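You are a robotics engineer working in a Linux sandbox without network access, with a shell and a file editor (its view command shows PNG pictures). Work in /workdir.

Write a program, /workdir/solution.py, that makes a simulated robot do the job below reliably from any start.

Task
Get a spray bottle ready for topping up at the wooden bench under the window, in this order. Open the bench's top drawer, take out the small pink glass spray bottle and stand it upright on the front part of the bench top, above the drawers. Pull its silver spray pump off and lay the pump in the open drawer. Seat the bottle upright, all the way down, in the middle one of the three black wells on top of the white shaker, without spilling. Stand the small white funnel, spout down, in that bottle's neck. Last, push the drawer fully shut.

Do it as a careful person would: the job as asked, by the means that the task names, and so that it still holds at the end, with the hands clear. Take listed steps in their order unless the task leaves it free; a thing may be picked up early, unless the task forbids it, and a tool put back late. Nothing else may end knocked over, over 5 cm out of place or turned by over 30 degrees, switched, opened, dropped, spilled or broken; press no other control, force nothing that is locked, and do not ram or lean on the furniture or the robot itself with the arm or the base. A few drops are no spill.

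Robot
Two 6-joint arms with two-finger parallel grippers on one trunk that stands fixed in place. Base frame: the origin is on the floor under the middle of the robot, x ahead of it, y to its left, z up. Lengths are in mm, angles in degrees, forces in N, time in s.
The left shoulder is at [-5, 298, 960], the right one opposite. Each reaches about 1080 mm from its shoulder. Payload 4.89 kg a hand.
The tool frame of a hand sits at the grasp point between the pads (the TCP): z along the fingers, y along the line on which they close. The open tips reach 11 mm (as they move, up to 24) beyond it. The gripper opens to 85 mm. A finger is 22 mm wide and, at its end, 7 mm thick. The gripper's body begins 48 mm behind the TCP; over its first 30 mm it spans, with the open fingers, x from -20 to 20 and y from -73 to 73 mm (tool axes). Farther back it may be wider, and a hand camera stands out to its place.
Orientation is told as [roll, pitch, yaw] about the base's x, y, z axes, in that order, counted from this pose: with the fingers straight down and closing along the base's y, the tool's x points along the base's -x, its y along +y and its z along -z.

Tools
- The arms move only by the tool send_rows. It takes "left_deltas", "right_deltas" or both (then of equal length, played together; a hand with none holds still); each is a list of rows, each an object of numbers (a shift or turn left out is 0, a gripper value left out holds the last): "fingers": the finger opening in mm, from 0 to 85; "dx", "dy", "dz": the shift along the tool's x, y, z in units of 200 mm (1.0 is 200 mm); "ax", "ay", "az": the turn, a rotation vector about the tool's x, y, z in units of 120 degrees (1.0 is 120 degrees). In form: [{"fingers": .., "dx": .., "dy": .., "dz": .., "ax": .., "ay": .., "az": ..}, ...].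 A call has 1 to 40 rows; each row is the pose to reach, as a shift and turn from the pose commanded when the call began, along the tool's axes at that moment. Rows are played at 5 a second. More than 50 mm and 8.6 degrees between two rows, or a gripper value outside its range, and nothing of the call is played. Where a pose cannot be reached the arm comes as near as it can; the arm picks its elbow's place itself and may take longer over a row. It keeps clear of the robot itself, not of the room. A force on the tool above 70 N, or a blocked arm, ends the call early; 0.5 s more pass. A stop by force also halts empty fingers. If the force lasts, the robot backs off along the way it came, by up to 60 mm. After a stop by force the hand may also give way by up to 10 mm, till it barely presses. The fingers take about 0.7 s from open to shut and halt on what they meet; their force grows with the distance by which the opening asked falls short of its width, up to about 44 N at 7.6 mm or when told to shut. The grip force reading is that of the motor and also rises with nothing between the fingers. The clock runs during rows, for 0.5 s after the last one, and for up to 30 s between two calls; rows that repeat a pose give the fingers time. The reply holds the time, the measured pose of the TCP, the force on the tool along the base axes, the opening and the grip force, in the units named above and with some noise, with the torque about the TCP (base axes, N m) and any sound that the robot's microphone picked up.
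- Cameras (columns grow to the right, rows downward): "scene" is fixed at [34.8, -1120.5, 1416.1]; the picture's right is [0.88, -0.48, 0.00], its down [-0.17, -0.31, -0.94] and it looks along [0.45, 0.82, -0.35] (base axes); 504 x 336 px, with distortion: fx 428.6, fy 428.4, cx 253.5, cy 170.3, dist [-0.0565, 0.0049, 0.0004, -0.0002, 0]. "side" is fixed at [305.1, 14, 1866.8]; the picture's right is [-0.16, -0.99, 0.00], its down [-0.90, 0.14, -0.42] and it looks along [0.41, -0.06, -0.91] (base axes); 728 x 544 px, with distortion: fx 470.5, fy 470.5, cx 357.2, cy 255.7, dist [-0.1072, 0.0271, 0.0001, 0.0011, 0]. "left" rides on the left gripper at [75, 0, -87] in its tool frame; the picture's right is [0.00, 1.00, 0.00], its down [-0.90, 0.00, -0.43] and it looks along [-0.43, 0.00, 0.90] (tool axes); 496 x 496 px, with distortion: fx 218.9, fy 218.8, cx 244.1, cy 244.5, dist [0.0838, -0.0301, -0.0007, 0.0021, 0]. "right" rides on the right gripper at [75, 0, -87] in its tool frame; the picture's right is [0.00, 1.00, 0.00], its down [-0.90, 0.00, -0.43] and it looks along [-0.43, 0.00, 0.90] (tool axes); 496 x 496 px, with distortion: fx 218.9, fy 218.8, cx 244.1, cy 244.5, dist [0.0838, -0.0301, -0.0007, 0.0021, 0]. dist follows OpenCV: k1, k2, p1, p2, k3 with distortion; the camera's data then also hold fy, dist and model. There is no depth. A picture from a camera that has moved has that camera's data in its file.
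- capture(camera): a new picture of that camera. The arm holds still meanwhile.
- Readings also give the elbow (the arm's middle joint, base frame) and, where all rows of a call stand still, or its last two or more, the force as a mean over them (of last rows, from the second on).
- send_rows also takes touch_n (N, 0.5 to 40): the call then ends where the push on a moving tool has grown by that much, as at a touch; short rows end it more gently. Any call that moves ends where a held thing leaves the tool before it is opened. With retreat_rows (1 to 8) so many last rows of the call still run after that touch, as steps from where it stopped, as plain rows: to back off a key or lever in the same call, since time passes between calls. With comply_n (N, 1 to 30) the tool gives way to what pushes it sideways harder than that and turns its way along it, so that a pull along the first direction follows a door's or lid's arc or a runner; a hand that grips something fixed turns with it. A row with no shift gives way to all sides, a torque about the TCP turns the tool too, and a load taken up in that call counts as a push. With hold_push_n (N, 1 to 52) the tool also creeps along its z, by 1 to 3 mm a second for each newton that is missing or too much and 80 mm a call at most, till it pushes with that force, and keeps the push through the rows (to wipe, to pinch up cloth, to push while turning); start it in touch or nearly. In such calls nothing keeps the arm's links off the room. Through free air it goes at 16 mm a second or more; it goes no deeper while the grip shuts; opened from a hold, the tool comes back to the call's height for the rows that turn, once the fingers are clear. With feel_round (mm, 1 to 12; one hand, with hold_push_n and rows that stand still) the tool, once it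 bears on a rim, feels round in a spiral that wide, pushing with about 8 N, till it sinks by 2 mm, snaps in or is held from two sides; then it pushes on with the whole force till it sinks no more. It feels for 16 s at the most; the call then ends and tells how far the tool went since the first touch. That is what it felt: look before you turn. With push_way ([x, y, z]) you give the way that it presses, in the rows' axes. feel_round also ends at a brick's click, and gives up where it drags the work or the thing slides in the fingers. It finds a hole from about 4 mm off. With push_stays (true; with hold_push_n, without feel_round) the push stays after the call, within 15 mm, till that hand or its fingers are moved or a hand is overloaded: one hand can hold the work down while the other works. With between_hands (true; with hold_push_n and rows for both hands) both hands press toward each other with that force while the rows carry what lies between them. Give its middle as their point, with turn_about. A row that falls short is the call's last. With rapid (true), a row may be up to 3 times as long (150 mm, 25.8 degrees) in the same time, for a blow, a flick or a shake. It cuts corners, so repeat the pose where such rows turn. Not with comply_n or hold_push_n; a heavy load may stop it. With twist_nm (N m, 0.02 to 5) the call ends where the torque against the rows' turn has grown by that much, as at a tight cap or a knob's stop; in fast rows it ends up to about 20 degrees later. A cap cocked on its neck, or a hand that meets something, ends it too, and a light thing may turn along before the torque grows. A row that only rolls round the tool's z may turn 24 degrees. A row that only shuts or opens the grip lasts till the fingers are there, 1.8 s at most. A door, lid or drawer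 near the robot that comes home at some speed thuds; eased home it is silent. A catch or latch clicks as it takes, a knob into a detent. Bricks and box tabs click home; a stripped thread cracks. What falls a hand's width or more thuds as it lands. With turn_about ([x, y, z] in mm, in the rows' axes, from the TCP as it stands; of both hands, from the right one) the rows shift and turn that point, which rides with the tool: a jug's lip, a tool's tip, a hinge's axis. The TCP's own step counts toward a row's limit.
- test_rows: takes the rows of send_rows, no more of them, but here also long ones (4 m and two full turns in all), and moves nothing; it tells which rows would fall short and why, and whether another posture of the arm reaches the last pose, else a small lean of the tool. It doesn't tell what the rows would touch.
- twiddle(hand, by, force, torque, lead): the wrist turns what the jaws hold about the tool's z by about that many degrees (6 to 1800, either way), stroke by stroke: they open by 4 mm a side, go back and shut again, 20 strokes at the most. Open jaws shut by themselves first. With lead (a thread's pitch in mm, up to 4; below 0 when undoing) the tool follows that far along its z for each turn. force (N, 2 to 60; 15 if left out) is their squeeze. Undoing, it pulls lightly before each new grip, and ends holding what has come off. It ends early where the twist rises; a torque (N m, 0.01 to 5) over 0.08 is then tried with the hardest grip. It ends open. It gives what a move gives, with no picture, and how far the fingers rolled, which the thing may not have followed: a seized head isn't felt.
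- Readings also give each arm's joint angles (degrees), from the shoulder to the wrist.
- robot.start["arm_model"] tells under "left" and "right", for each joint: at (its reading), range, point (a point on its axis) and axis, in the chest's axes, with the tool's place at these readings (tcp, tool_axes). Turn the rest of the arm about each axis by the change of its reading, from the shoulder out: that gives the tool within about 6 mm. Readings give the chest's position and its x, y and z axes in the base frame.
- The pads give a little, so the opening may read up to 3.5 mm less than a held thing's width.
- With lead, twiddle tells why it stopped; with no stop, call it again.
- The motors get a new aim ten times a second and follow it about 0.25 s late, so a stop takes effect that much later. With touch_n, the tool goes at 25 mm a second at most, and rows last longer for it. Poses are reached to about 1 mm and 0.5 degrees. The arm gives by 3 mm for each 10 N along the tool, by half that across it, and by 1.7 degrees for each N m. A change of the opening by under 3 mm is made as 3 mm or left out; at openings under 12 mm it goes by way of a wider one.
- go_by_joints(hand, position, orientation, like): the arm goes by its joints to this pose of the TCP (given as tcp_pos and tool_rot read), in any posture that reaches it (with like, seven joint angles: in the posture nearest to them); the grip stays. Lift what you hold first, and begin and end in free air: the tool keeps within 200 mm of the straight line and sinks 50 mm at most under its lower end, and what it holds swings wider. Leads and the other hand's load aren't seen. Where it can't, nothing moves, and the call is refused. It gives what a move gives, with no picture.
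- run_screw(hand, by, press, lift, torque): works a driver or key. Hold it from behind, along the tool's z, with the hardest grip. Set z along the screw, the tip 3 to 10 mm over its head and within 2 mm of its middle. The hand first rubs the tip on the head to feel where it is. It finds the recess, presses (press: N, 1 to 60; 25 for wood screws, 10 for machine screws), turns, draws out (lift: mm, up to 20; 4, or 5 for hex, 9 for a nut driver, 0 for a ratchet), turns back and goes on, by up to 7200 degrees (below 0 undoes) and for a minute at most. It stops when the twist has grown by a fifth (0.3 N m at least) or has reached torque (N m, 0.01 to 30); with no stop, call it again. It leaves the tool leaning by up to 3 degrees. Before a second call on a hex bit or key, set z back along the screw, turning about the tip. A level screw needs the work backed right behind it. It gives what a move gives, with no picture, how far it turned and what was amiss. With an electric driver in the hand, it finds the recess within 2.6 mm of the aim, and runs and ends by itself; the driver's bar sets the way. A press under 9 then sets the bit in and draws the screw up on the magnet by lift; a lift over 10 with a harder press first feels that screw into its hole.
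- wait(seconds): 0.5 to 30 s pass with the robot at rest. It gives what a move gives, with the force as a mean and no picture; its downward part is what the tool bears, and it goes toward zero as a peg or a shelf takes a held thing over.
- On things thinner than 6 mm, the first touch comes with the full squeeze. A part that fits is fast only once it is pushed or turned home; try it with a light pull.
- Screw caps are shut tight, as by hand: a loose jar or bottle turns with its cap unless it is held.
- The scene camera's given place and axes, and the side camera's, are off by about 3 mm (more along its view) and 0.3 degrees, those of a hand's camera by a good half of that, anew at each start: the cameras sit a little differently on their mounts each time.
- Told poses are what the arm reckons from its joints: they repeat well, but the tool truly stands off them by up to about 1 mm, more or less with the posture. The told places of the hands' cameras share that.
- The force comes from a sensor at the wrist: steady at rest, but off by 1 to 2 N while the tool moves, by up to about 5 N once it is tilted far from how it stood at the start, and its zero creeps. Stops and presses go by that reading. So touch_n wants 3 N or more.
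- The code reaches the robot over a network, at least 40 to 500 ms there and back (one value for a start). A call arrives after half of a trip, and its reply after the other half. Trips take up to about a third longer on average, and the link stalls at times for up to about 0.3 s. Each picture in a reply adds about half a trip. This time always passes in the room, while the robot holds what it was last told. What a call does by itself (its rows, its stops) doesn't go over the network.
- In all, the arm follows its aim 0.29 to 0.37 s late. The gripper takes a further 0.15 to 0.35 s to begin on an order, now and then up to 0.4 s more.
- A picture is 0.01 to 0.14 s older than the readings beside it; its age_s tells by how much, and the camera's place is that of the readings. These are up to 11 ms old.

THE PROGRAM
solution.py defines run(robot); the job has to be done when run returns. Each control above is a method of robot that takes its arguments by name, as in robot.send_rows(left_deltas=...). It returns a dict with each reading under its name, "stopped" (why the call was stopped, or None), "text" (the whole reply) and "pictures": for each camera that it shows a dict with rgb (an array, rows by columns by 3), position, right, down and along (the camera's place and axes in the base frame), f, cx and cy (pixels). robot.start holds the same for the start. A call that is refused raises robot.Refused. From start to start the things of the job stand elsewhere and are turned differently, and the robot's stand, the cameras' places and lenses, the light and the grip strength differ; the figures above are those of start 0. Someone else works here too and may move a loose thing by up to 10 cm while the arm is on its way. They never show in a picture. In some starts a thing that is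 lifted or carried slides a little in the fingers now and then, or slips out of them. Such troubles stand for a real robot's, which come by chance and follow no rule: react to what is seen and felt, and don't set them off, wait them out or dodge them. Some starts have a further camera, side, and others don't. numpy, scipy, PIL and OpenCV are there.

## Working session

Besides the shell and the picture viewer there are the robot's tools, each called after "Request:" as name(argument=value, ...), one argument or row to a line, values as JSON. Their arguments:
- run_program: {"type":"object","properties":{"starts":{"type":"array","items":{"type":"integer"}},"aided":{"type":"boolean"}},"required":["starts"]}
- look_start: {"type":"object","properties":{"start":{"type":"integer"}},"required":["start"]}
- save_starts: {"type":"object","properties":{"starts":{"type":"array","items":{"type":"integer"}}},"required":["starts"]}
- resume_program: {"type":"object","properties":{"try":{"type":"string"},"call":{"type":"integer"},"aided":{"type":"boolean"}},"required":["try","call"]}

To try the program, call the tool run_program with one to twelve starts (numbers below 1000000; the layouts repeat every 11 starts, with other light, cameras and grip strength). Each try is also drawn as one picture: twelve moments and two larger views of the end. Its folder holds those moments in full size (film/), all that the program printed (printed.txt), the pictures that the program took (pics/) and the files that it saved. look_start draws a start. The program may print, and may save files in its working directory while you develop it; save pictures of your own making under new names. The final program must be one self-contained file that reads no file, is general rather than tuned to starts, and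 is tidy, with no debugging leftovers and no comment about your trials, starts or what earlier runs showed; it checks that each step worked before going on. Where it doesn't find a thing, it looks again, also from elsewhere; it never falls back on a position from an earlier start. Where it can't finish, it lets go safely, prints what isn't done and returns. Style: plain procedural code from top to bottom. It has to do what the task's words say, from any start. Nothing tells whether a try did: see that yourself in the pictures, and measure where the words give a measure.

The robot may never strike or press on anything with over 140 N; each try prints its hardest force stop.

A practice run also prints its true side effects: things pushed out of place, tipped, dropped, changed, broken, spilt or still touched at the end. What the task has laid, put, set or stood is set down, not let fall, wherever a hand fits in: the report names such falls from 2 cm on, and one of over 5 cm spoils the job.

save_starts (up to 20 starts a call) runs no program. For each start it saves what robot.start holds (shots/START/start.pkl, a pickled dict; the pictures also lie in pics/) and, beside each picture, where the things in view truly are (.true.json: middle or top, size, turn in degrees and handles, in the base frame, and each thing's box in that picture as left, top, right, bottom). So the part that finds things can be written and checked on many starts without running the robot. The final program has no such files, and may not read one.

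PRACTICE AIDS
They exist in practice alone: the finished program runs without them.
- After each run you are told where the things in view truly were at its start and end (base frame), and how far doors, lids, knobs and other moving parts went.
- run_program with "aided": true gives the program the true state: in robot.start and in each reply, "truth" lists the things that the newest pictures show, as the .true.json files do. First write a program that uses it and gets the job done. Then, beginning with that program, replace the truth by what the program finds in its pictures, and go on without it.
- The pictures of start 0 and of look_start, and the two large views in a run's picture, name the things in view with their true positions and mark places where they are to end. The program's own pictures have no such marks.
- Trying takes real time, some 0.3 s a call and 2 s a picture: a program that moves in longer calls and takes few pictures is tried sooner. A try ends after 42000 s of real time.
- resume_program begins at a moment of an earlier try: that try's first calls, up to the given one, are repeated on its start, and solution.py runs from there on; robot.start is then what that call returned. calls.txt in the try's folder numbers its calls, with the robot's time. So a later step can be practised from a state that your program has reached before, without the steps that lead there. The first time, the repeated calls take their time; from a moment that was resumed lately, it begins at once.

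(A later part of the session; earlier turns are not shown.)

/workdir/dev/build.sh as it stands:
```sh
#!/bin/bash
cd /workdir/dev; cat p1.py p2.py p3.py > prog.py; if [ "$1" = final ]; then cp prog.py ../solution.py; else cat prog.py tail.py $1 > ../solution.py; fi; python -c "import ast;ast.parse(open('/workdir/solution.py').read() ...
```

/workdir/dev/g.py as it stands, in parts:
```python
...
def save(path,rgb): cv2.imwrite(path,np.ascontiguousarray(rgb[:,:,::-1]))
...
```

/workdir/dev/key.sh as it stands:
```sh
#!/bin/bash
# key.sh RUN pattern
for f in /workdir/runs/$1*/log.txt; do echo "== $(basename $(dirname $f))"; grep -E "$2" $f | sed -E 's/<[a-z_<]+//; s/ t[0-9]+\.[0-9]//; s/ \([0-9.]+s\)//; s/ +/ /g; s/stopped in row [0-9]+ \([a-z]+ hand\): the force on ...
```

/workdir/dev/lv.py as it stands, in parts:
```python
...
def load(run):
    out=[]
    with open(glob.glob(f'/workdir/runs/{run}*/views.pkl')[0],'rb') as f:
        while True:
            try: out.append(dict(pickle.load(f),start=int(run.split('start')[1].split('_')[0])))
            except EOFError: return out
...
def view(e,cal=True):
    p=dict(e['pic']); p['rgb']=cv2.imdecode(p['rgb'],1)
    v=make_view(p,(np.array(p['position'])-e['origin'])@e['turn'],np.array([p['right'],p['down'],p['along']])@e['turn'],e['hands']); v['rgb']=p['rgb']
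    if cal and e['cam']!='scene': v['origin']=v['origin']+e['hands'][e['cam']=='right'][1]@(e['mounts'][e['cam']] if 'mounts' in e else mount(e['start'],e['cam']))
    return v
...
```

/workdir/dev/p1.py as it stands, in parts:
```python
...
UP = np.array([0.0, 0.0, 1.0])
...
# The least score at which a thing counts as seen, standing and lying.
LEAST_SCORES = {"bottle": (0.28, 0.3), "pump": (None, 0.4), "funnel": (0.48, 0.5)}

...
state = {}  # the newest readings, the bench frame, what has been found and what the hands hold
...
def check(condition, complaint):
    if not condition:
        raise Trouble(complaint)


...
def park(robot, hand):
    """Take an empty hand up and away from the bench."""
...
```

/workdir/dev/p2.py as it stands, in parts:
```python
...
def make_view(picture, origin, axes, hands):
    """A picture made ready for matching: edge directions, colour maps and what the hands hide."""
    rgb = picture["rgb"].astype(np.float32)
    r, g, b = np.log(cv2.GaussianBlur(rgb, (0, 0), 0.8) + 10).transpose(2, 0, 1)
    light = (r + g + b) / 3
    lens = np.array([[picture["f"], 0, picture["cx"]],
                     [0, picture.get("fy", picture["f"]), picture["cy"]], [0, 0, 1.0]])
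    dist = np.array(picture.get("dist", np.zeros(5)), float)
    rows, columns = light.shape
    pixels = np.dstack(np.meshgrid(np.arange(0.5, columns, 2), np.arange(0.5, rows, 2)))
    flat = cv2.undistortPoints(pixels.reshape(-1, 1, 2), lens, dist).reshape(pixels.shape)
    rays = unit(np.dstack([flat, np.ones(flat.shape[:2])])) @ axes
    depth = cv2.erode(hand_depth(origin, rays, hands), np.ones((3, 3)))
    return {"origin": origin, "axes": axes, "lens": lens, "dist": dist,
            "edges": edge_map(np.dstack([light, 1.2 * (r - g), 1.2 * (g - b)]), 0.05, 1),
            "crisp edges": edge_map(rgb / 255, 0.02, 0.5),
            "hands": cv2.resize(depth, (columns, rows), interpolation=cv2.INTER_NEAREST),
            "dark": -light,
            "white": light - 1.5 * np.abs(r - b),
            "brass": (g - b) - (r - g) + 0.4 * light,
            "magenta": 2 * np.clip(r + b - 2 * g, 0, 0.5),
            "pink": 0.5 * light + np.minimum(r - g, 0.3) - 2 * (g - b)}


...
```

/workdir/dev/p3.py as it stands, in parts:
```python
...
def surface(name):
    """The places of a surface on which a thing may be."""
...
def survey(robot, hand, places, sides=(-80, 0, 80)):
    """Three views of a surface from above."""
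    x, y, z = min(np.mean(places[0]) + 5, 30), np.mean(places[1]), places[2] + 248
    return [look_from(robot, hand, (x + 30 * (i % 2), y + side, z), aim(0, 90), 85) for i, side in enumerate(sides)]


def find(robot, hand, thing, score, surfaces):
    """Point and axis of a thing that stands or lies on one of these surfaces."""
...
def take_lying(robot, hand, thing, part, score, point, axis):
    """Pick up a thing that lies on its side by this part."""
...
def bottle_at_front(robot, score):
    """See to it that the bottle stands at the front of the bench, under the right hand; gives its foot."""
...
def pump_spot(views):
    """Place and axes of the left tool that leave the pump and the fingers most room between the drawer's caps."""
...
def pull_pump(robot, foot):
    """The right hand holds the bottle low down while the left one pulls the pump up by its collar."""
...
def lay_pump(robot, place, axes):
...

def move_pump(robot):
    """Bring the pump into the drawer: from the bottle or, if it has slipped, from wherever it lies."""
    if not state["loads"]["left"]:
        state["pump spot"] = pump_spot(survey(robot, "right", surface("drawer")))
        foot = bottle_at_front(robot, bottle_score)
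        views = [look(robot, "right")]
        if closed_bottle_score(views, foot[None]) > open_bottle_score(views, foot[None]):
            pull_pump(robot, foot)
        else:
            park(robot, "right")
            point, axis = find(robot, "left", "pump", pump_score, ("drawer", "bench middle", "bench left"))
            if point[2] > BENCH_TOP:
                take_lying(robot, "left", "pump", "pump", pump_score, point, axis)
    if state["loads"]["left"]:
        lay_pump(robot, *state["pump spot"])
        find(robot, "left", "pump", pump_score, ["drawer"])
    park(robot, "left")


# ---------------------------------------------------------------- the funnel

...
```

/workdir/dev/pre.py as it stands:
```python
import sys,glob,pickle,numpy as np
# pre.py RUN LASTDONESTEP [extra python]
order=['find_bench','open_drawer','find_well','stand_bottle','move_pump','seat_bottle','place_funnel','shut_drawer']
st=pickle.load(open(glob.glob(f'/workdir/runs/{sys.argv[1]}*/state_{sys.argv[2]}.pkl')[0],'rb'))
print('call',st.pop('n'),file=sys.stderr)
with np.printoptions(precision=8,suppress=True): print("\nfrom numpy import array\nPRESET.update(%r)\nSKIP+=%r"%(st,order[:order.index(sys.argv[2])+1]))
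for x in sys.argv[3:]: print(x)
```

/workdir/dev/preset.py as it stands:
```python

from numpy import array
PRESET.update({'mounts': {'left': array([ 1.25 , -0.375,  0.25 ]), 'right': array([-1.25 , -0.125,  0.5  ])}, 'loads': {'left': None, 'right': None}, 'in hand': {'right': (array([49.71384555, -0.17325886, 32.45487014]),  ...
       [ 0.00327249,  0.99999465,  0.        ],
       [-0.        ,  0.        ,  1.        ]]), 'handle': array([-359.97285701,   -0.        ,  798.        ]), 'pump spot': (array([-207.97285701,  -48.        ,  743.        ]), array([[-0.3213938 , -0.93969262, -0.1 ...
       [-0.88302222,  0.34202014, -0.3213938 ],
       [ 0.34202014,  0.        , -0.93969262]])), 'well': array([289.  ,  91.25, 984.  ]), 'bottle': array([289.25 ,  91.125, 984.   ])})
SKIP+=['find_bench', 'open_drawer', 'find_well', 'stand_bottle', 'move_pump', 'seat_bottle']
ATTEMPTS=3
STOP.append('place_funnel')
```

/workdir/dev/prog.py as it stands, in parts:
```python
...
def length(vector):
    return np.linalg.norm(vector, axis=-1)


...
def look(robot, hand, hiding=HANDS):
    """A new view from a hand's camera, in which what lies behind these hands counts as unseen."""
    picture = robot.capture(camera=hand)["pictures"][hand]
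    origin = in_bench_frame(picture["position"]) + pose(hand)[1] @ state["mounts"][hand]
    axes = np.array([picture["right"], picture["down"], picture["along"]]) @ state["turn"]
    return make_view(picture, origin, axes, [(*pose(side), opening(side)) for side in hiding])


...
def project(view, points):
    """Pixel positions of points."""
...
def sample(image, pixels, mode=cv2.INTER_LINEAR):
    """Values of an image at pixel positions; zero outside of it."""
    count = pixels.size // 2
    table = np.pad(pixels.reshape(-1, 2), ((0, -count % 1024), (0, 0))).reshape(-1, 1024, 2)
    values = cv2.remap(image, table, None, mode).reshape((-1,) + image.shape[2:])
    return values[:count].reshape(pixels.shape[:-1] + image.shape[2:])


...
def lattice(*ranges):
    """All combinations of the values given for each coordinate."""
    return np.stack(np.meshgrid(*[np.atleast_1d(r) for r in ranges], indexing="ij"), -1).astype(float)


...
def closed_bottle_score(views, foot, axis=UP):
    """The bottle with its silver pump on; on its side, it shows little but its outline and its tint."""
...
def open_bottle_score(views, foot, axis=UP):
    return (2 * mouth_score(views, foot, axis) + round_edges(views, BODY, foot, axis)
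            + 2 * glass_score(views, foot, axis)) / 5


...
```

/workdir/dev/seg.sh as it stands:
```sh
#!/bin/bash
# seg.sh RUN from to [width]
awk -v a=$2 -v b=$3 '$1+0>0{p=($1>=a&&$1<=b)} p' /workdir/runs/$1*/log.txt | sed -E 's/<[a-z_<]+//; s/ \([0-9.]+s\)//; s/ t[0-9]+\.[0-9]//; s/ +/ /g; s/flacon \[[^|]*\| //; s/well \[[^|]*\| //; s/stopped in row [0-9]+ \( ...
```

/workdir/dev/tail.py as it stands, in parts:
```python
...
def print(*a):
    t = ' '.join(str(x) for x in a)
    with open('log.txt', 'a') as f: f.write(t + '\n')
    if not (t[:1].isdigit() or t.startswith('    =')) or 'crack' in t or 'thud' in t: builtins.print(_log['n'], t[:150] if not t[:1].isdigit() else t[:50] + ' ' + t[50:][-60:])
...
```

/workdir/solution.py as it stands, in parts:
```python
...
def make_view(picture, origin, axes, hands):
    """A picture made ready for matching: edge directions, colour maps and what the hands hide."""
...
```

```bash
cd /workdir/dev; cp p1.py p1_e.py; cp p3.py p3_e.py; python - <<'E'
s=open('p3.py').read()
a=s.index('def move_pump(robot):'); b=s.index('# ---------------------------------------------------------------- the funnel')
s=s[:a]+'''def pump_in_drawer(robot):
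    """Whether the drawer shows a light thing, however it lies, that was not there before the pump was pulled."""
    points, changes = lattice(*surface("drawer"))[:, :, 0] + 12 * UP, []
    for views in zip(state["drawer views"], survey(robot, "right", surface("drawer"))):
        before, after = [sample(view["white"], project(view, points)) for view in views]
        changes.append(after - before)
    park(robot, "right")
    return cv2.blur(np.median(changes, 0), (5, 5)).max() > 0.4


def move_pump(robot):
    """Bring the pump into the drawer: from the bottle or, if it has slipped, from where it lies on the bench."""
    if "drawer views" not in state:
        state["drawer views"] = survey(robot, "right", surface("drawer"))
    spot = pump_spot(state["drawer views"])
    if not state["loads"]["left"]:
        foot = bottle_at_front(robot, bottle_score)
        views = [look(robot, "right")]
        if closed_bottle_score(views, foot[None]) > open_bottle_score(views, foot[None]):
            pull_pump(robot, foot)
        elif pump_in_drawer(robot):
            return
        else:
            point, axis = find(robot, "left", "pump", pump_score, ("bench middle", "bench left"))
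            take_lying(robot, "left", "pump", "pump", pump_score, point, axis)
    lay_pump(robot, *spot)
    park(robot, "left")
    check(pump_in_drawer(robot), "the pump is not seen in the drawer")


'''+s[b:]
open('p3.py','w').write(s)
E
grep -n "= lying find" ../runs/03[7-9]_start2/log.txt ../runs/040_start2/log.txt | sed -E 's/ +/ /g' | cut -c1-150; sed -n 1,40p drop.py
```

```text
../runs/037_start2/log.txt:54: = lying find<move_pump [-221.9 225.1 752.1] axis [-0.636, -0.707, -0.309] score 0.25 (35.0s)
../runs/037_start2/log.txt:61: = lying find<move_pump [172.3 94.6 935.1] axis [0.246, 0.919, -0.309] score 0.36 (24.7s)
../runs/037_start2/log.txt:68: = lying find<move_pump [132.2 385.8 935.1] axis [0.186, 0.933, -0.309] score 0.32 (24.7s)
../runs/037_start2/log.txt:75: = lying find<move_pump [-283.4 -163.2 752.1] axis [0.946, -0.099, -0.309] score 0.28 (34.8s)
../runs/037_start2/log.txt:82: = lying find<move_pump [207. -16.4 935.1] axis [-0.504, 0.807, -0.309] score 0.45 (24.7s)
../runs/037_start2/log.txt:119: = lying find<move_pump [-213.8 214.9 752.1] axis [-0.767, -0.562, -0.309] score 0.23 (36.0s)
../runs/037_start2/log.txt:126: = lying find<move_pump [171.4 98.5 935.1] axis [0.266, 0.913, -0.309] score 0.35 (24.9s)
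../runs/037_start2/log.txt:133: = lying find<move_pump [163.8 138.3 935.1] axis [0.306, 0.901, -0.309] score 0.31 (25.3s)
../runs/037_start2/log.txt:140: = lying find<move_pump [-284.7 -164.3 752.1] axis [0.947, -0.083, -0.309] score 0.28 (36.2s)
../runs/037_start2/log.txt:147: = lying find<move_pump [207.2 -15.7 935.1] axis [-0.511, 0.802, -0.309] score 0.45 (24.7s)
../runs/037_start2/log.txt:182: = lying find<move_pump [-212.7 213.8 752.1] axis [-0.784, -0.539, -0.309] score 0.23 (37.4s)
../runs/037_start2/log.txt:189: = lying find<move_pump [172.1 96.9 935.1] axis [0.25, 0.918, -0.309] score 0.36 (24.7s)
../runs/037_start2/log.txt:196: = lying find<move_pump [131.9 399.7 935.1] axis [0.226, 0.924, -0.309] score 0.32 (25.7s)
../runs/037_start2/log.txt:203: = lying find<move_pump [-283.6 -164. 752.1] axis [0.947, -0.087, -0.309] score 0.28 (34.9s)
../runs/037_start2/log.txt:210: = lying find<move_pump [206.2 -15. 935.1] axis [-0.504, 0.807, -0.309] score 0.46 (24.9s)
../runs/037_start2/log.txt:247: = lying find<move_pump [-219.8 215.5 752.1] axis [-0.731, -0.608, -0.309] score 0.25 (37.1s)
../runs/037_start2/log.txt:254: = lying find<move_pump [172.3 95.1 935.1] axis [0.242, 0.92, -0.309] score 0.34 (24.8s)
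../runs/037_start2/log.txt:261: = lying find<move_pump [130.8 397.4 935.1] axis [0.246, 0.919, -0.309] score 0.32 (25.2s)
../runs/037_start2/log.txt:268: = lying find<move_pump [-283.1 -163.6 752.1] axis [0.947, -0.091, -0.309] score 0.27 (37.3s)
../runs/037_start2/log.txt:275: = lying find<move_pump [206.5 -15.8 935.1] axis [-0.504, 0.807, -0.309] score 0.45 (25.1s)
../runs/037_start2/log.txt:310: = lying find<move_pump [-221. 215.8 752.1] axis [-0.723, -0.618, -0.309] score 0.23 (36.5s)
../runs/037_start2/log.txt:317: = lying find<move_pump [172.2 93.7 935.1] axis [0.242, 0.92, -0.309] score 0.36 (24.8s)
../runs/037_start2/log.txt:324: = lying find<move_pump [131. 397.6 935.1] axis [0.234, 0.922, -0.309] score 0.33 (24.8s)
../runs/037_start2/log.txt:331: = lying find<move_pump [-283.3 -163.7 752.1] axis [0.946, -0.095, -0.309] score 0.29 (35.4s)
../runs/037_start2/log.txt:338: = lying find<move_pump [207. -16.1 935.1] axis [-0.504, 0.807, -0.309] score 0.44 (23.8s)
../runs/038_start2/log.txt:54: = lying find<move_pump [-143.3 -193. 752.1] axis [-0.899, 0.31, -0.309] score 0.23 (36.6s)
../runs/038_start2/log.txt:61: = lying find<move_pump [177.1 15.1 935.1] axis [-0.379, 0.872, -0.309] score 0.58 (25.7s)
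../runs/038_start2/log.txt:84: = lying find<move_pump [-320.9 172.7 752.1] axis [0.947, 0.091, -0.309] score 0.23 (36.4s)
../runs/038_start2/log.txt:91: = lying find<move_pump [177.1 15. 935.1] axis [-0.379, 0.872, -0.309] score 0.58 (24.9s)
../runs/038_start2/log.txt:114: = lying find<move_pump [-220.6 215.4 752.1] axis [-0.739, -0.599, -0.309] score 0.23 (36.6s)
../runs/038_start2/log.txt:121: = lying find<move_pump [177.2 15. 935.1] axis [-0.379, 0.872, -0.309] score 0.59 (25.4s)
../runs/038_start2/log.txt:144: = lying find<move_pump [-142.6 -186.8 752.1] axis [-0.928, 0.21, -0.309] score 0.22 (35.7s)
../runs/038_start2/log.txt:151: = lying find<move_pump [176.7 15.1 935.1] axis [-0.375, 0.874, -0.309] score 0.57 (25.3s)
../runs/038_start2/log.txt:174: = lying find<move_pump [-142.7 -193. 752.1] axis [-0.899, 0.31, -0.309] score 0.22 (36.9s)
../runs/038_start2/log.txt:181: = lying find<move_pump [176.4 14.5 935.1] axis [-0.364, 0.879, -0.309] score 0.58 (24.6s)
../runs/039_start2/log.txt:54: = lying find<move_pump [-142.5 -192. 752.1] axis [-0.906, 0.29, -0.309] score 0.23 (35.3s)
../runs/039_start2/log.txt:61: = lying find<move_pump [ 70.9 232.6 935.1] axis [0.037, -0.95, -0.309] score 0.70 (24.1s)
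../runs/039_start2/log.txt:102: = lying find<move_pump [-141.9 -187.1 752.1] axis [-0.927, 0.214, -0.309] score 0.23 (36.4s)
../runs/039_start2/log.txt:109: = lying find<move_pump [ 71.1 232.5 935.1] axis [0.037, -0.95, -0.309] score 0.70 (24.0s)
../runs/040_start2/log.txt:54: = lying find<move_pump [-143.2 -192.4 752.1] axis [-0.902, 0.302, -0.309] score 0.22 (36.8s)
../runs/040_start2/log.txt:61: = lying find<move_pump [ 84.3 228.8 935.1] axis [-0.136, -0.941, -0.309] score 0.69 (25.9s)
../runs/040_start2/log.txt:88: = lying find<move_pump [-204.8 48.4 752.1] axis [-0.504, -0.807, -0.309] score 0.55 (36.7s)

def DROP(hand, part, when, tilt=(0, 0, 0), shift=(0, 0, 0), width=60):
    flag = []
    def hook(r, kw):
        if flag or state['loads'][hand] != part or hand + '_deltas' not in kw or not when(): return
        flag.append(1)
        n = int(max(length(tilt) / 7, length(shift) / 20)) + 1
        v = np.r_[np.array(shift) @ pose(hand)[1] / 200, np.array(tilt) / 120]
        row = lambda s, **k: dict(zip(("dx", "dy", "dz", "ax", "ay", "az"), (v * s).tolist()), **k)
        r.send_rows(**{hand + '_deltas': [row((i + 1) / n) for i in range(n)] + [row(1)] * 2 + [row(1, fingers=width)] * 6 + [row(1 - (i + 1) / n, fingers=width) for i in range(n)]})
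        r.send_rows(**{hand + '_deltas': [{'fingers': GRIPS[part][1]}] * 5})
        print('DROPPED', part)
    HOOKS.append(hook)
```

```bash
cd /workdir/dev; sed -i 's/"pump": (None, 0.4)/"pump": (None, 0.48)/' p1.py; echo "STOP.append('move_pump')" > preset.py; ./build.sh preset.py
```

```text
(no output)
```

Request:
run_program(
  starts=[103,2,7,16,20,15],
  aided=true,
)

```text
start 103: the program ran to its end; ended at 232 s after 93 calls; force stops 0; side effects: none; picture: runs/045_start103/film.png
truly, at the start (base frame, mm): top closure drawer middle [893.0, -250.0, 756.0], slid to 0.0 (shut 0.0, open 354.0); bottling bench front top [760.0, -120.0, 900.0], turned -90.0 degrees; shaker middle well top [970.0, -160.0, 984.0], turned -90.0 degrees; funnel middle [739.0, 140.0, 926.0], turned -98.0 degrees; spray flacon middle [740.0, -370.0, 937.0], turned -180.0 degrees; laser engraver door middle [819.0, -641.0, 1039.0], turned to 0.0 degrees (shut 0.0, open 110.0)
truly, at the end (base frame, mm): top closure drawer middle [559.0, -250.0, 756.0], slid to 334.6 (shut 0.0, open 354.0); spray flacon middle [731.0, -189.0, 937.0], turned -169.0 degrees; bottling bench front top [760.0, -120.0, 900.0], turned -90.0 degrees; top closure drawer inside top [542.0, -250.0, 717.0], turned -90.0 degrees; shaker middle well top [970.0, -160.0, 984.0], turned -90.0 degrees; funnel middle [739.0, 140.0, 926.0], turned -98.0 degrees; spray flacon middle [740.0, 300.0, 937.0], turned -180.0 degrees; spray pump middle [719.0, 437.0, 919.0], turned -90.0 degrees
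truly, parts that move: top closure drawer slides from 0 (shut) to 354 (open) mm: 0 at the start, 0 to 334.6 on the way, 334.6 at the end; laser engraver door turns from 0 (shut) to 110 (open) degrees: 0 at the start, 0 to 0 on the way, 0 at the end; shaker speed dial turns from 0 (shut) to 180 (open) degrees: 0 at the start, 0 to 0 on the way, 0 at the end; shaker tray slides from 0 (shut) to 12 (open) mm: 0 at the start, 0 to 0 on the way, 0 at the end; middle closure drawer slides from 0 (shut) to 354 (open) mm: 0 at the start, 0 to 0 on the way, 0 at the end; piston filler dose dial turns from 0 (shut) to 180 (open) degrees: 90 at the start, 90 to 90 on the way, 90 at the end
93 The bottle is ready for topping up.

start 2: the program ran to its end; ended at 209 s after 90 calls; force stops 0; side effects: none; picture: runs/045_start2/film.png
truly, at the start (base frame, mm): top closure drawer middle [843.0, -200.0, 756.0], slid to 0.0 (shut 0.0, open 354.0); bottling bench front top [710.0, -70.0, 900.0], turned -90.0 degrees; shaker middle well top [920.0, -110.0, 984.0], turned -90.0 degrees; funnel middle [711.0, 92.0, 926.0], turned 52.0 degrees; spray flacon middle [690.0, -320.0, 937.0], turned -180.0 degrees
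truly, at the end (base frame, mm): top closure drawer middle [507.0, -200.0, 756.0], slid to 336.8 (shut 0.0, open 354.0); spray flacon middle [680.0, -140.0, 937.0], turned -170.0 degrees; bottling bench front top [710.0, -70.0, 900.0], turned -90.0 degrees; top closure drawer inside top [490.0, -200.0, 717.0], turned -90.0 degrees; shaker middle well top [920.0, -110.0, 984.0], turned -90.0 degrees; funnel middle [711.0, 92.0, 926.0], turned 52.0 degrees; spray flacon middle [690.0, 350.0, 937.0], turned -180.0 degrees; laser engraver door middle [769.0, -591.0, 1039.0], turned to 0.0 degrees (shut 0.0, open 110.0); spray pump middle [669.0, 487.0, 919.0], turned -90.0 degrees
truly, parts that move: top closure drawer slides from 0 (shut) to 354 (open) mm: 0 at the start, 0 to 336.8 on the way, 336.8 at the end; laser engraver door turns from 0 (shut) to 110 (open) degrees: 0 at the start, 0 to 0 on the way, 0 at the end; shaker speed dial turns from 0 (shut) to 180 (open) degrees: 0 at the start, 0 to 0 on the way, 0 at the end; shaker tray slides from 0 (shut) to 12 (open) mm: 0 at the start, 0 to 0 on the way, 0 at the end; middle closure drawer slides from 0 (shut) to 354 (open) mm: 0 at the start, 0 to 0 on the way, 0 at the end; piston filler dose dial turns from 0 (shut) to 180 (open) degrees: 90 at the start, 90 to 90 on the way, 90 at the end
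90 The bottle is ready for topping up.

start 7: the program ran to its end; ended at 211 s after 90 calls; force stops 0; side effects: none; picture: runs/045_start7/film.png
truly, at the start (base frame, mm): top closure drawer middle [793.0, -250.0, 756.0], slid to 0.0 (shut 0.0, open 354.0); bottling bench front top [660.0, -120.0, 900.0], turned -90.0 degrees; shaker middle well top [870.0, -160.0, 984.0], turned -90.0 degrees; funnel middle [622.0, 142.0, 926.0], turned 54.0 degrees; spray flacon middle [640.0, -370.0, 937.0], turned -180.0 degrees
truly, at the end (base frame, mm): top closure drawer middle [494.0, -250.0, 756.0], slid to 299.4 (shut 0.0, open 354.0); spray flacon middle [631.0, -192.0, 937.0], turned -169.0 degrees; bottling bench front top [660.0, -120.0, 900.0], turned -90.0 degrees; top closure drawer inside top [477.0, -250.0, 717.0], turned -90.0 degrees; shaker middle well top [870.0, -160.0, 984.0], turned -90.0 degrees; funnel middle [622.0, 142.0, 926.0], turned 54.0 degrees; spray flacon middle [640.0, 300.0, 937.0], turned -180.0 degrees; spray pump middle [619.0, 437.0, 919.0], turned -90.0 degrees; laser engraver door middle [719.0, -641.0, 1039.0], turned to 0.0 degrees (shut 0.0, open 110.0); spray flacon middle [640.0, -370.0, 937.0], turned -180.0 degrees; laser engraver start button middle [706.0, -815.0, 1050.0], slid to -0.0 (shut 0.0, open 3.0); piston filler lever middle [844.0, 236.0, 1209.0], turned to -0.0 degrees (shut 0.0, open 65.0); air rinser valve plate middle [770.0, 400.0, 982.0], slid to -0.0 (shut 0.0, open 5.0)
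truly, parts that move: top closure drawer slides from 0 (shut) to 354 (open) mm: 0 at the start, 0 to 299.4 on the way, 299.4 at the end; laser engraver door turns from 0 (shut) to 110 (open) degrees: 0 at the start, 0 to 0 on the way, 0 at the end; laser engraver start button slides from 0 (shut) to 3 (open) mm: -0 at the start, -0 to -0 on the way, -0 at the end; shaker speed dial turns from 0 (shut) to 180 (open) degrees: 0 at the start, 0 to 0 on the way, 0 at the end; shaker tray slides from 0 (shut) to 12 (open) mm: 0 at the start, 0 to 0 on the way, 0 at the end; middle closure drawer slides from 0 (shut) to 354 (open) mm: 0 at the start, 0 to 0 on the way, 0 at the end; air rinser valve plate slides from 0 (shut) to 5 (open) mm: -0 at the start, -0 to -0 on the way, -0 at the end; piston filler lever turns from 0 (shut) to 65 (open) degrees: -0 at the start, -0 to -0 on the way, -0 at the end
90 The bottle is ready for topping up.

start 16: the program ran to its end; ended at 217 s after 91 calls; force stops 0; side effects: none; picture: runs/045_start16/film.png
truly, at the start (base frame, mm): top closure drawer middle [843.0, -150.0, 756.0], slid to 0.0 (shut 0.0, open 354.0); bottling bench front top [710.0, -20.0, 900.0], turned -90.0 degrees; shaker middle well top [920.0, -60.0, 984.0], turned -90.0 degrees; funnel middle [721.0, 247.0, 926.0], turned 7.0 degrees; spray flacon middle [690.0, -270.0, 937.0], turned -180.0 degrees; laser engraver door middle [769.0, -541.0, 1039.0], turned to 0.0 degrees (shut 0.0, open 110.0); spray pump middle [759.0, -322.0, 919.0], turned -90.0 degrees
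truly, at the end (base frame, mm): top closure drawer middle [506.0, -150.0, 756.0], slid to 337.7 (shut 0.0, open 354.0); spray flacon middle [681.0, -91.0, 937.0], turned -169.0 degrees; bottling bench front top [710.0, -20.0, 900.0], turned -90.0 degrees; top closure drawer inside top [489.0, -150.0, 717.0], turned -90.0 degrees; shaker middle well top [920.0, -60.0, 984.0], turned -90.0 degrees; funnel middle [721.0, 247.0, 926.0], turned 7.0 degrees; spray flacon middle [690.0, 400.0, 937.0], turned -180.0 degrees; laser engraver door middle [769.0, -541.0, 1039.0], turned to 0.0 degrees (shut 0.0, open 110.0); laser engraver start button middle [756.0, -715.0, 1050.0], slid to -0.0 (shut 0.0, open 3.0)
truly, parts that move: top closure drawer slides from 0 (shut) to 354 (open) mm: 0 at the start, 0 to 337.7 on the way, 337.7 at the end; laser engraver door turns from 0 (shut) to 110 (open) degrees: 0 at the start, 0 to 0 on the way, 0 at the end; laser engraver start button slides from 0 (shut) to 3 (open) mm: -0 at the start, -0 to -0 on the way, -0 at the end; shaker speed dial turns from 0 (shut) to 180 (open) degrees: 0 at the start, 0 to 0 on the way, 0 at the end; shaker tray slides from 0 (shut) to 12 (open) mm: 0 at the start, 0 to 0 on the way, 0 at the end; middle closure drawer slides from 0 (shut) to 354 (open) mm: 0 at the start, 0 to 0 on the way, 0 at the end; piston filler dose dial turns from 0 (shut) to 180 (open) degrees: 90 at the start, 90 to 90 on the way, 90 at the end; piston filler lever turns from 0 (shut) to 65 (open) degrees: -0 at the start, -0 to -0 on the way, -0 at the end
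91 The bottle is ready for topping up.

start 20: the program ran to its end; ended at 222 s after 90 calls; force stops 0; side effects: none; picture: runs/045_start20/film.png
truly, at the start (base frame, mm): top closure drawer middle [893.0, -250.0, 756.0], slid to 0.0 (shut 0.0, open 354.0); bottling bench front top [760.0, -120.0, 900.0], turned -90.0 degrees; shaker middle well top [970.0, -160.0, 984.0], turned -90.0 degrees; funnel middle [725.0, 148.0, 926.0], turned 41.0 degrees
truly, at the end (base frame, mm): top closure drawer middle [557.0, -250.0, 756.0], slid to 336.7 (shut 0.0, open 354.0); spray flacon middle [730.0, -194.0, 937.0], turned -169.0 degrees; bottling bench front top [760.0, -120.0, 900.0], turned -90.0 degrees; top closure drawer inside top [540.0, -250.0, 717.0], turned -90.0 degrees; shaker middle well top [970.0, -160.0, 984.0], turned -90.0 degrees; funnel middle [725.0, 148.0, 926.0], turned 41.0 degrees; spray flacon middle [740.0, 300.0, 937.0], turned 180.0 degrees; spray pump middle [719.0, 437.0, 919.0], turned -90.0 degrees
truly, parts that move: top closure drawer slides from 0 (shut) to 354 (open) mm: 0 at the start, 0 to 336.7 on the way, 336.7 at the end; shaker speed dial turns from 0 (shut) to 180 (open) degrees: 0 at the start, 0 to 0 on the way, 0 at the end; shaker tray slides from 0 (shut) to 12 (open) mm: 0 at the start, 0 to 0 on the way, 0 at the end; middle closure drawer slides from 0 (shut) to 354 (open) mm: 0 at the start, 0 to 0 on the way, 0 at the end; piston filler dose dial turns from 0 (shut) to 180 (open) degrees: 90 at the start, 90 to 90 on the way, 90 at the end; piston filler lever turns from 0 (shut) to 65 (open) degrees: -0 at the start, -0 to -0 on the way, -0 at the end; laser engraver door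 turns from 0 (shut) to 110 (open) degrees: 0 at the start, 0 to 0 on the way, 0 at the end
90 The bottle is ready for topping up.

start 15: the program ran to its end; ended at 244 s after 93 calls; force stops 0; side effects: none; picture: runs/045_start15/film.png
truly, at the start (base frame, mm): top closure drawer middle [893.0, -250.0, 756.0], slid to 0.0 (shut 0.0, open 354.0); bottling bench front top [760.0, -120.0, 900.0], turned -90.0 degrees; shaker middle well top [970.0, -160.0, 984.0], turned -90.0 degrees; funnel middle [739.0, 140.0, 926.0], turned -98.0 degrees; spray flacon middle [740.0, -370.0, 937.0], turned 180.0 degrees
truly, at the end (base frame, mm): top closure drawer middle [557.0, -250.0, 756.0], slid to 336.4 (shut 0.0, open 354.0); spray flacon middle [731.0, -193.0, 937.0], turned -174.0 degrees; bottling bench front top [760.0, -120.0, 900.0], turned -90.0 degrees; top closure drawer inside top [540.0, -250.0, 717.0], turned -90.0 degrees; shaker middle well top [970.0, -160.0, 984.0], turned -90.0 degrees; funnel middle [739.0, 140.0, 926.0], turned -98.0 degrees; spray flacon middle [740.0, 300.0, 937.0], turned 180.0 degrees; spray pump middle [719.0, 437.0, 919.0], turned -90.0 degrees
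truly, parts that move: top closure drawer slides from 0 (shut) to 354 (open) mm: 0 at the start, 0 to 336.4 on the way, 336.4 at the end; shaker speed dial turns from 0 (shut) to 180 (open) degrees: 0 at the start, 0 to 0 on the way, 0 at the end; shaker tray slides from 0 (shut) to 12 (open) mm: 0 at the start, 0 to 0 on the way, 0 at the end; middle closure drawer slides from 0 (shut) to 354 (open) mm: 0 at the start, 0 to 0 on the way, 0 at the end; piston filler dose dial turns from 0 (shut) to 180 (open) degrees: 90 at the start, 90 to 90 on the way, 90 at the end
93 The bottle is ready for topping up.
```

```bash
cd /workdir/dev; cat > diff.py <<'E'
from lv import *
import sys
crops=[]
for run in sys.argv[1:]:
    A_=load(run)
    E0=[e for e in A_ if e['who'].startswith('survey<move_pump') and e['cam']=='right'][:3]
    E1=[e for e in A_ if e['who'].startswith('survey<pump_in') and e['cam']=='right'][-3:]
    st=pickle.load(open(glob.glob(f'../runs/{run}*/state_move_pump.pkl')[0],'rb')); state['handle']=st['handle']
    pts=lattice(*surface('drawer'))[:,:,0]+12*UP
    ch=[]
    for a,b in zip(map(view,E0),map(view,E1)):
        ch.append(sample(b['white'],project(b,pts))-sample(a['white'],project(a,pts)))
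    m=cv2.blur(np.median(ch,0),(5,5)); P=pts.reshape(-1,3)[m.argmax()]
    far=length(pts-P)>70
    m2=cv2.blur(np.median(np.abs(ch),0),(5,5))
    print(run,'max %.2f'%m.max(),P,'elsewhere %.2f'%m[far].max(),'abs %.2f elsewhere %.2f'%(m2.max(),m2[far].max()))
    v=view(E1[1]); u=project(v,P[None])[0].astype(int); im=np.pad(v['rgb'],((80,80),(80,80),(0,0)))
    crops.append(cv2.resize(im[u[1]:u[1]+160,u[0]:u[0]+160],None,fx=2,fy=2,interpolation=cv2.INTER_CUBIC))
save('m.png',np.hstack(crops))
E
python diff.py 045_start103 045_start2 045_start7 045_start16 045_start20 045_start15; ./key.sh 045 "lay_pump|While" 120 | head -60
```

```text
045_start103 max 0.88 [-211.75  -90.    729.  ] elsewhere 0.17 abs 1.04 elsewhere 0.22
045_start2 max 0.54 [-201.93 -105.    729.  ] elsewhere 0.12 abs 0.70 elsewhere 0.23
045_start7 max 0.47 [-199.77 -102.    729.  ] elsewhere 0.15 abs 0.75 elsewhere 0.39
045_start16 max 0.52 [-223.75  -90.    729.  ] elsewhere 0.07 abs 0.80 elsewhere 0.21
045_start20 max 0.54 [-201.93 -105.    729.  ] elsewhere 0.12 abs 0.70 elsewhere 0.23
045_start15 max 1.10 [-210.15  -90.    729.  ] elsewhere 0.24 abs 1.12 elsewhere 0.30
== 045_start103
77 lay_pump l [-110.7 99.4 1019.9] F[-0.1 0.4 0.6] w23.2/39.0
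78 lay_pump l [-211.5 -87.6 963.5] F[ 0.1 0.3 -0.2] w23.2/38.4
79 lay_pump l [-211.5 -87.5 782.9] F[ 0.2 0.1 -0.4] w23.2/39.0
80 lower l [-211.5 -87.6 742.6] F[-0.3 -0.1 0.9] w23.2/39.1 >> ["TOUCH
81 release l [-211.6 -87.6 742.6] F[-0.5 -0.1 0.1] w34.0/0.0
82 lay_pump l [-211.5 -87.4 802.5] F[-0.1 0.4 -0.8] w34.0/0.1
83 lay_pump l [-211.3 -87.4 963.1] F[-0.3 0.4 -1. ] w34.0/0.1
== 045_start15
77 lay_pump l [-110. 99.9 1020. ] F[-0.1 0.6 -0.2] w23.8/29.3
78 lay_pump l [-213.6 -87.4 963. ] F[ 0.1 0.5 -1.6] w23.8/29.9
79 lay_pump l [-212.7 -87.8 782.3] F[-0.2 0.8 -1.6] w23.8/29.6
80 lower l [-212.4 -87.8 742.9] F[-0.4 0.9 -1.3] w23.8/30.0 >> ["TOUCH
81 release l [-212.5 -87.8 743. ] F[-0.6 1.1 -1.9] w33.7/0.0
82 lay_pump l [-212.6 -87.6 802.9] F[ 0.3 -0.1 -2.5] w33.7/0.0
83 lay_pump l [-212.5 -87.7 963.5] F[ 0.3 0.6 -2.2] w33.7/0.1
== 045_start16
75 lay_pump l [-110.9 99.8 1019.6] F[0. 0.1 0.3] w23.2/28.1
76 lay_pump l [-205.4 -47.9 963.6] F[-0.4 0.2 0.2] w23.2/28.1
77 lay_pump l [-208.4 -47.8 782.7] F[-1. 0.2 0.5] w23.2/28.0
78 lower l [-208. -47.7 743.9] F[-0.6 0.1 1.1] w23.2/27.9 >> ["TOUCH
79 release l [-208.1 -47.7 743.9] F[-1. 0.1 0.3] w34.4/0.0
80 lay_pump l [-207.8 -47.8 804.2] F[-0.9 0.1 -0.1] w34.4/0.2
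81 lay_pump l [-207.4 -47.7 963.7] F[-1.5 0. -1.1] w34.4/0.1
== 045_start2
74 lay_pump l [-109.7 100.4 1020.1] F[0. 0.6 0.6] w22.4/21.1
75 lay_pump l [-201. 59.1 963.2] F[-0.4 0.6 -0.6] w22.4/20.2
76 lay_pump l [-201.2 60.7 783. ] F[-0.3 0.5 -0.9] w22.0/20.9
77 lower l [-201. 60.6 743.2] F[-0.4 0.5 0.2] w22.0/20.9 >> ["TOUCH
78 release l [-201.1 60.6 743.1] F[-0.6 0.6 -0.8] w34.4/0.0
79 lay_pump l [-200.8 60.3 803. ] F[-0.5 0.2 -1.3] w34.4/0.1
80 lay_pump l [-201. 60.4 962.8] F[-0.3 0. -1. ] w34.4/0.1
== 045_start20
74 lay_pump l [-109.8 100.5 1020.4] F[0.1 0.8 0.2] w23.2/44.5
75 lay_pump l [-177.9 -60.5 962.5] F[ 0.6 -1. 0.1] w23.2/45.2
76 lay_pump l [-178. -60. 783.2] F[ 0.3 -0.9 0.5] w23.2/44.9
77 lower l [-178.2 -60.3 743.9] F[ 0.3 -1. 1. ] w23.2/44.5 >> ["TOUCH
78 release l [-178.2 -60.3 743.8] F[ 0.4 -0.6 0.4] w34.0/0.1
79 lay_pump l [-177.8 -60.2 804.3] F[-0.3 -0.8 -0.2] w34.0/0.2
80 lay_pump l [-178.1 -59.9 963.5] F[ 0.5 -0.9 -0.2] w34.0/0.0
== 045_start7
74 lay_pump l [-110.2 99.9 1019.4] F[-0.3 0.9 1.1] w23.3/26.0
75 lay_pump l [-171. -56.3 963.2] F[1.1 0.5 1.8] w23.3/25.7
76 lay_pump l [-171.5 -55.1 782.8] F[0.4 0.5 2.2] w23.3/25.4
77 lower l [-171.4 -55.3 743.4] F[1.3 0.6 3. ] w23.3/25.9 >> ["TOUCH
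78 release l [-171.5 -55.3 743.4] F[1.5 0.5 2.3] w34.4/0.1
79 lay_pump l [-171.6 -55.1 802.9] F[ 0.9 -0.2 1.1] w34.4/0.1
80 lay_pump l [-171.5 -55.2 963.3] F[ 0.7 -0.3 1.3] w34.4/0.0
```

View /workdir/dev/m.png

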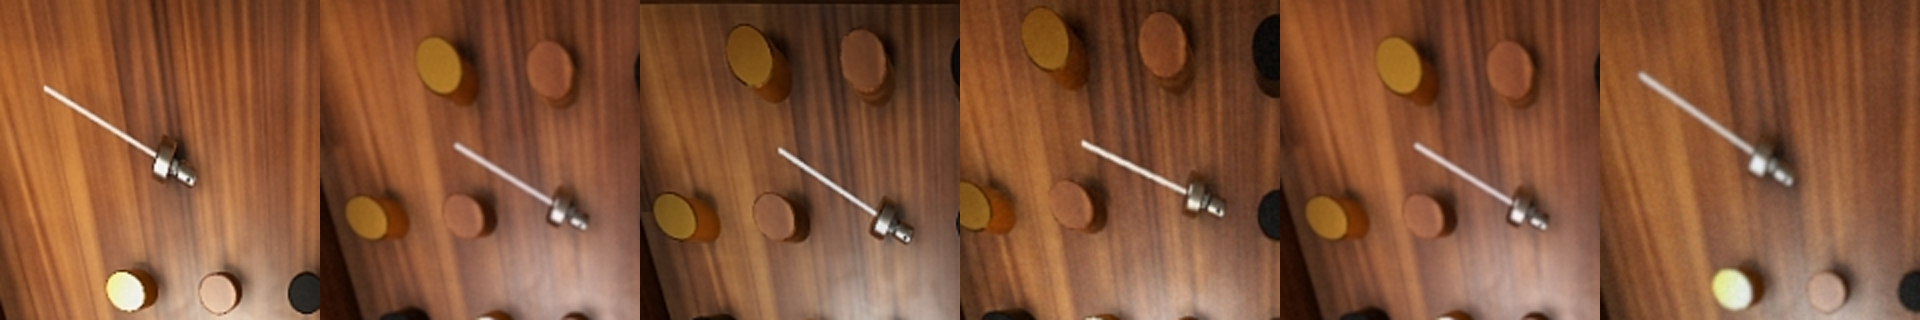

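```bash
cd /workdir/dev; sed -i "s|glob.glob(f'/workdir/runs/{run}\*/views.pkl')\[0\]|sorted(glob.glob(f'/workdir/runs/{run}*/views.pkl'),key=len)[0]|" lv.py; cat > diff.py <<'E'
from lv import *
import sys
for run in sys.argv[1:]:
    A_=load(run)
    E0=[e for e in A_ if e['who'].startswith('survey<move_pump') and e['cam']=='right']
    E1=[e for e in A_ if e['who'].startswith('survey<pump_in') and e['cam']=='right'][-3:] or E0[3:6]
    st=pickle.load(open(f'../runs/{run}/state_move_pump.pkl','rb')); state['handle']=st['handle']
    pts=lattice(*surface('drawer'))[:,:,0]+12*UP
    Vs=list(zip(map(view,E0[:3]),map(view,E1))); out=''
    for name,f in (('white',lambda v:v['white']),('neutral',lambda v:v['white']+v['dark']),('half',lambda v:v['white']+.5*v['dark'])):
      ch=[sample(f(b),project(b,pts))-sample(f(a),project(a,pts)) for a,b in Vs]
      for k in (3,5):
        m=cv2.blur(np.median(ch,0),(k,k)); P=pts.reshape(-1,3)[m.argmax()]
        far=length(pts-P)>80
        out+=f' | {name}{k} {m.max():.2f}/{m[far].max():.2f}'
    print(run.ljust(13),out)
E
python diff.py 045_start103 045_start2 045_start7 045_start16 045_start20 045_start15 044_start103 037_start2 038_start2 039_start2 040_start2
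```

```text
045_start103   | white3 1.43/0.20 | white5 0.88/0.17 | neutral3 0.93/0.11 | neutral5 0.71/0.07 | half3 1.18/0.15 | half5 0.79/0.12
045_start2     | white3 1.26/0.22 | white5 0.80/0.16 | neutral3 0.74/0.12 | neutral5 0.48/0.08 | half3 0.98/0.17 | half5 0.63/0.11
045_start7     | white3 0.81/0.11 | white5 0.47/0.08 | neutral3 0.66/0.09 | neutral5 0.52/0.07 | half3 0.72/0.09 | half5 0.40/0.06
045_start16    | white3 1.05/0.15 | white5 0.52/0.07 | neutral3 0.92/0.13 | neutral5 0.66/0.07 | half3 0.99/0.14 | half5 0.57/0.07
045_start20    | white3 0.88/0.12 | white5 0.54/0.07 | neutral3 0.74/0.08 | neutral5 0.56/0.05 | half3 0.77/0.10 | half5 0.49/0.06
045_start15    | white3 1.68/0.30 | white5 1.10/0.16 | neutral3 1.09/0.19 | neutral5 0.85/0.11 | half3 1.39/0.24 | half5 0.98/0.13
044_start103   | white3 1.64/0.21 | white5 1.59/0.14 | neutral3 1.07/0.12 | neutral5 1.01/0.07 | half3 1.35/0.16 | half5 1.30/0.09
037_start2     | white3 0.15/0.14 | white5 0.10/0.09 | neutral3 0.12/0.08 | neutral5 0.06/0.05 | half3 0.13/0.11 | half5 0.07/0.07
038_start2     | white3 0.17/0.14 | white5 0.11/0.09 | neutral3 0.11/0.11 | neutral5 0.07/0.06 | half3 0.14/0.13 | half5 0.09/0.07
039_start2     | white3 0.17/0.16 | white5 0.10/0.10 | neutral3 0.11/0.10 | neutral5 0.07/0.07 | half3 0.14/0.13 | half5 0.09/0.09
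040_start2     | white3 0.20/0.16 | white5 0.16/0.12 | neutral3 0.10/0.09 | neutral5 0.08/0.06 | half3 0.15/0.12 | half5 0.12/0.09
```

```bash
cd /workdir/dev; python - <<'E'
s=open('p2.py').read()
s=s.replace('''            "white": light - 1.5 * np.abs(r - b),
''','''            "grey": -1.5 * np.abs(r - b),
            "white": light - 1.5 * np.abs(r - b),
''')
open('p2.py','w').write(s)
s=open('p3.py').read()
s=s.replace('shows a light thing, however','shows a silvery thing, however').replace('sample(view["white"], project(view, points)) for view in views]','sample(view["grey"], project(view, points)) for view in views]').replace('(5, 5)).max() > 0.4','(5, 5)).max() > 0.25')
open('p3.py','w').write(s)
E
python pre.py 044_start103 stand_bottle > preset.py; ./build.sh preset.py; sed -n 1,3p ../runs/044_start103/calls.txt; grep -n -E "^ *(5[0-9]|7[5-9]|80)\b" ../runs/044_start103/calls.txt | cut -c1-120
```

```text
1 1.5 s send_rows
2 1.7 s capture
3 3.5 s send_rows
50:50 117.5 s capture
51:51 121.1 s send_rows
52:52 121.4 s capture
53:53 123.8 s send_rows
54:54 124.1 s capture
55:55 126.5 s send_rows
56:56 126.8 s capture
57:57 130.9 s send_rows
58:58 131.2 s capture
59:59 132.5 s capture
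75:75 175.8 s send_rows
76:76 180.2 s send_rows
77:77 184.8 s send_rows
78:78 188.3 s send_rows
79:79 190.5 s send_rows
80:80 193.0 s send_rowscall 50
```

```bash
cd /workdir/dev; python - <<'E' >> preset.py
from lv import *
import base64,zlib
E=[e for e in load('044_start103') if e['n'] in (52,54,56)]
blob=base64.b64encode(pickle.dumps([dict(pic={k:(v.tolist() if k!='rgb' and hasattr(v,'tolist') else v) for k,v in dict(e['pic'],rgb=e['pic']['rgb'].tobytes()).items()},o=view(e)['origin'].tolist(),a=view(e)['axes'].tolist()) for e in E])).decode()
print(f'''import base64
_E=pickle.loads(base64.b64decode("{blob}"))
PRESET["drawer views"]=[make_view(dict(e["pic"],rgb=cv2.imdecode(np.frombuffer(e["pic"]["rgb"],np.uint8),1)),np.array(e["o"]),np.array(e["a"]),[]) for e in _E]''')
E
./build.sh preset.py; ls -la ../solution.py
```

```text
-rw-r--r-- 1 agent agent 1573767 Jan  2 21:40 ../solution.py
```

Request:
resume_program(
  try="044_start103",
  call=82,
  aided=true,
)

```text
start 103: the program ran to its end; ended at 571 s after 135 calls; force stops 0; side effects: none; picture: runs/046_start103/film.png
truly, at the start (base frame, mm): top closure drawer middle [893.0, -250.0, 756.0], slid to 0.0 (shut 0.0, open 354.0); bottling bench front top [760.0, -120.0, 900.0], turned -90.0 degrees; shaker middle well top [970.0, -160.0, 984.0], turned -90.0 degrees; funnel middle [739.0, 140.0, 926.0], turned -98.0 degrees; spray flacon middle [740.0, -370.0, 937.0], turned -180.0 degrees; laser engraver door middle [819.0, -641.0, 1039.0], turned to 0.0 degrees (shut 0.0, open 110.0)
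truly, at the end (base frame, mm): top closure drawer middle [893.0, -250.0, 756.0], slid to -0.0 (shut 0.0, open 354.0); spray flacon middle [966.0, -160.0, 1021.0], turned 174.0 degrees; bottling bench front top [760.0, -120.0, 900.0], turned -90.0 degrees; shaker middle well top [970.0, -160.0, 984.0], turned -90.0 degrees; funnel middle [965.0, -156.0, 1061.0], turned 114.0 degrees; spray flacon middle [740.0, 300.0, 937.0], turned -180.0 degrees; spray pump middle [719.0, 437.0, 919.0], turned -90.0 degrees
truly, parts that move: top closure drawer slides from 0 (shut) to 354 (open) mm: 0 at the start, 0 to 335.1 on the way, -0 at the end; laser engraver door turns from 0 (shut) to 110 (open) degrees: 0 at the start, 0 to 0 on the way, 0 at the end; shaker speed dial turns from 0 (shut) to 180 (open) degrees: 0 at the start, 0 to 0 on the way, 0 at the end; shaker tray slides from 0 (shut) to 12 (open) mm: 0 at the start, 0 to 0 on the way, -0 at the end; middle closure drawer slides from 0 (shut) to 354 (open) mm: 0 at the start, 0 to 0 on the way, 0 at the end; piston filler dose dial turns from 0 (shut) to 180 (open) degrees: 90 at the start, 90 to 90 on the way, 90 at the end; piston filler lever turns from 0 (shut) to 65 (open) degrees: -0 at the start, -0 to -0 on the way, -0 at the end; air rinser valve plate slides from 0 (shut) to 5 (open) mm: -0 at the start, -0 to -0 on the way, -0 at the end
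53 While trying to stand the funnel in the bottle: the funnel is no longer where it was seen.
129 129 slide_drawer<shut_drawer l t556.7 [-25.1  18.6 e now lies on the row's line, as far along as the tool got"]
135 The bottle is ready for topping up.
```

```bash
cd /workdir/dev; ./seg.sh 046_start103 1 66 150 | grep -E "PIC|=|While" | tail -28; ./build.sh final; awk 'length>120' ../solution.py; python -m pyflakes ../solution.py 2>&1 | head; python - <<'E'
import re
s=open('/workdir/solution.py').read()
for n in re.findall(r'^def (\w+)',s,re.M)+re.findall(r'\b([A-Z][A-Z_]{2,})\b',s):
    if len(re.findall(r'\b'+n+r'\b',s))<2: print('unused',n)
print(s.count('\n'), 'pump spot' in s)
E
```

```text
15 find_well PIC right funnel [ 59.6 389.8 926. ] y-98.0 t0
 = refine find_well [ 287.5 90.8 1020. -0.1] score 0.69
18 hover PIC right funnel [ 59.6 389.8 926. ] y-98.0 t0
 = best_fit standing [ 50. 59.4 900. ] score 0.44
21 take_from_side PIC right funnel [ 59.6 389.8 926. ] y-98.0 t0
 = best_fit standing [ 54.9 60.1 900. ] score 0.41
29 seat_bottle PIC left funnel [ 59.6 389.8 926. ] y-98.0 t0
30 seat_bottle PIC right funnel [ 59.6 389.8 926. ] y-98.0 t0
 = held seat_bottle [ 286.5 90. 1040.7] axis [-0.01, 0.006, 1.0] score 0.37
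38 well_views PIC right funnel [ 59.6 389.8 926. ] y-98.0 t0
40 well_views PIC right funnel [ 59.6 389.8 926. ] y-98.0 t0
 = best_fit standing [287. 90. 981.9] score 0.38
44 survey PIC left funnel [ 59.6 389.8 926. ] y-98.0 t0
46 survey PIC left funnel [ 59.6 389.8 926. ] y-98.0 t0
48 survey PIC left funnel [ 59.6 389.8 926. ] y-98.0 t0
 = best_fit standing [ 59.8 394.9 900. ] score 0.69
50 hover PIC left funnel [ 59.6 389.8 926. ] y-98.0 t0
 = best_fit standing [ 59.9 393.6 900. ] score 0.67
51 take_standing_funnel PIC left funnel [ 59.6 389.8 926. ] y-98.0 t0
 = tab_way take_standing_funnel [-0.2 -1. -0. ]
53 take_standing_funnel PIC left funnel [ 40.6 469.8 926. ] y-96.0 t0
 = best_fit standing [ 25.8 362.5 900. ] score 0.07
While trying to stand the funnel in the bottle: the funnel is no longer where it was seen.
58 well_views PIC right funnel [ 40.6 469.8 926. ] y-96.0 t0
60 well_views PIC right funnel [ 40.6 469.8 926. ] y-96.0 t0
 = best_fit funnel_in_neck [ 7.1 11.1 -2.1 6.1 11. ] score 0.26
64 survey PIC left funnel [ 40.6 469.8 926. ] y-96.0 t0
66 survey PIC left funnel [ 40.6 469.8 926. ] y-96.0 t0
python3.13: No module named pyflakes
unused INTER_LINEAR
1334 False
```

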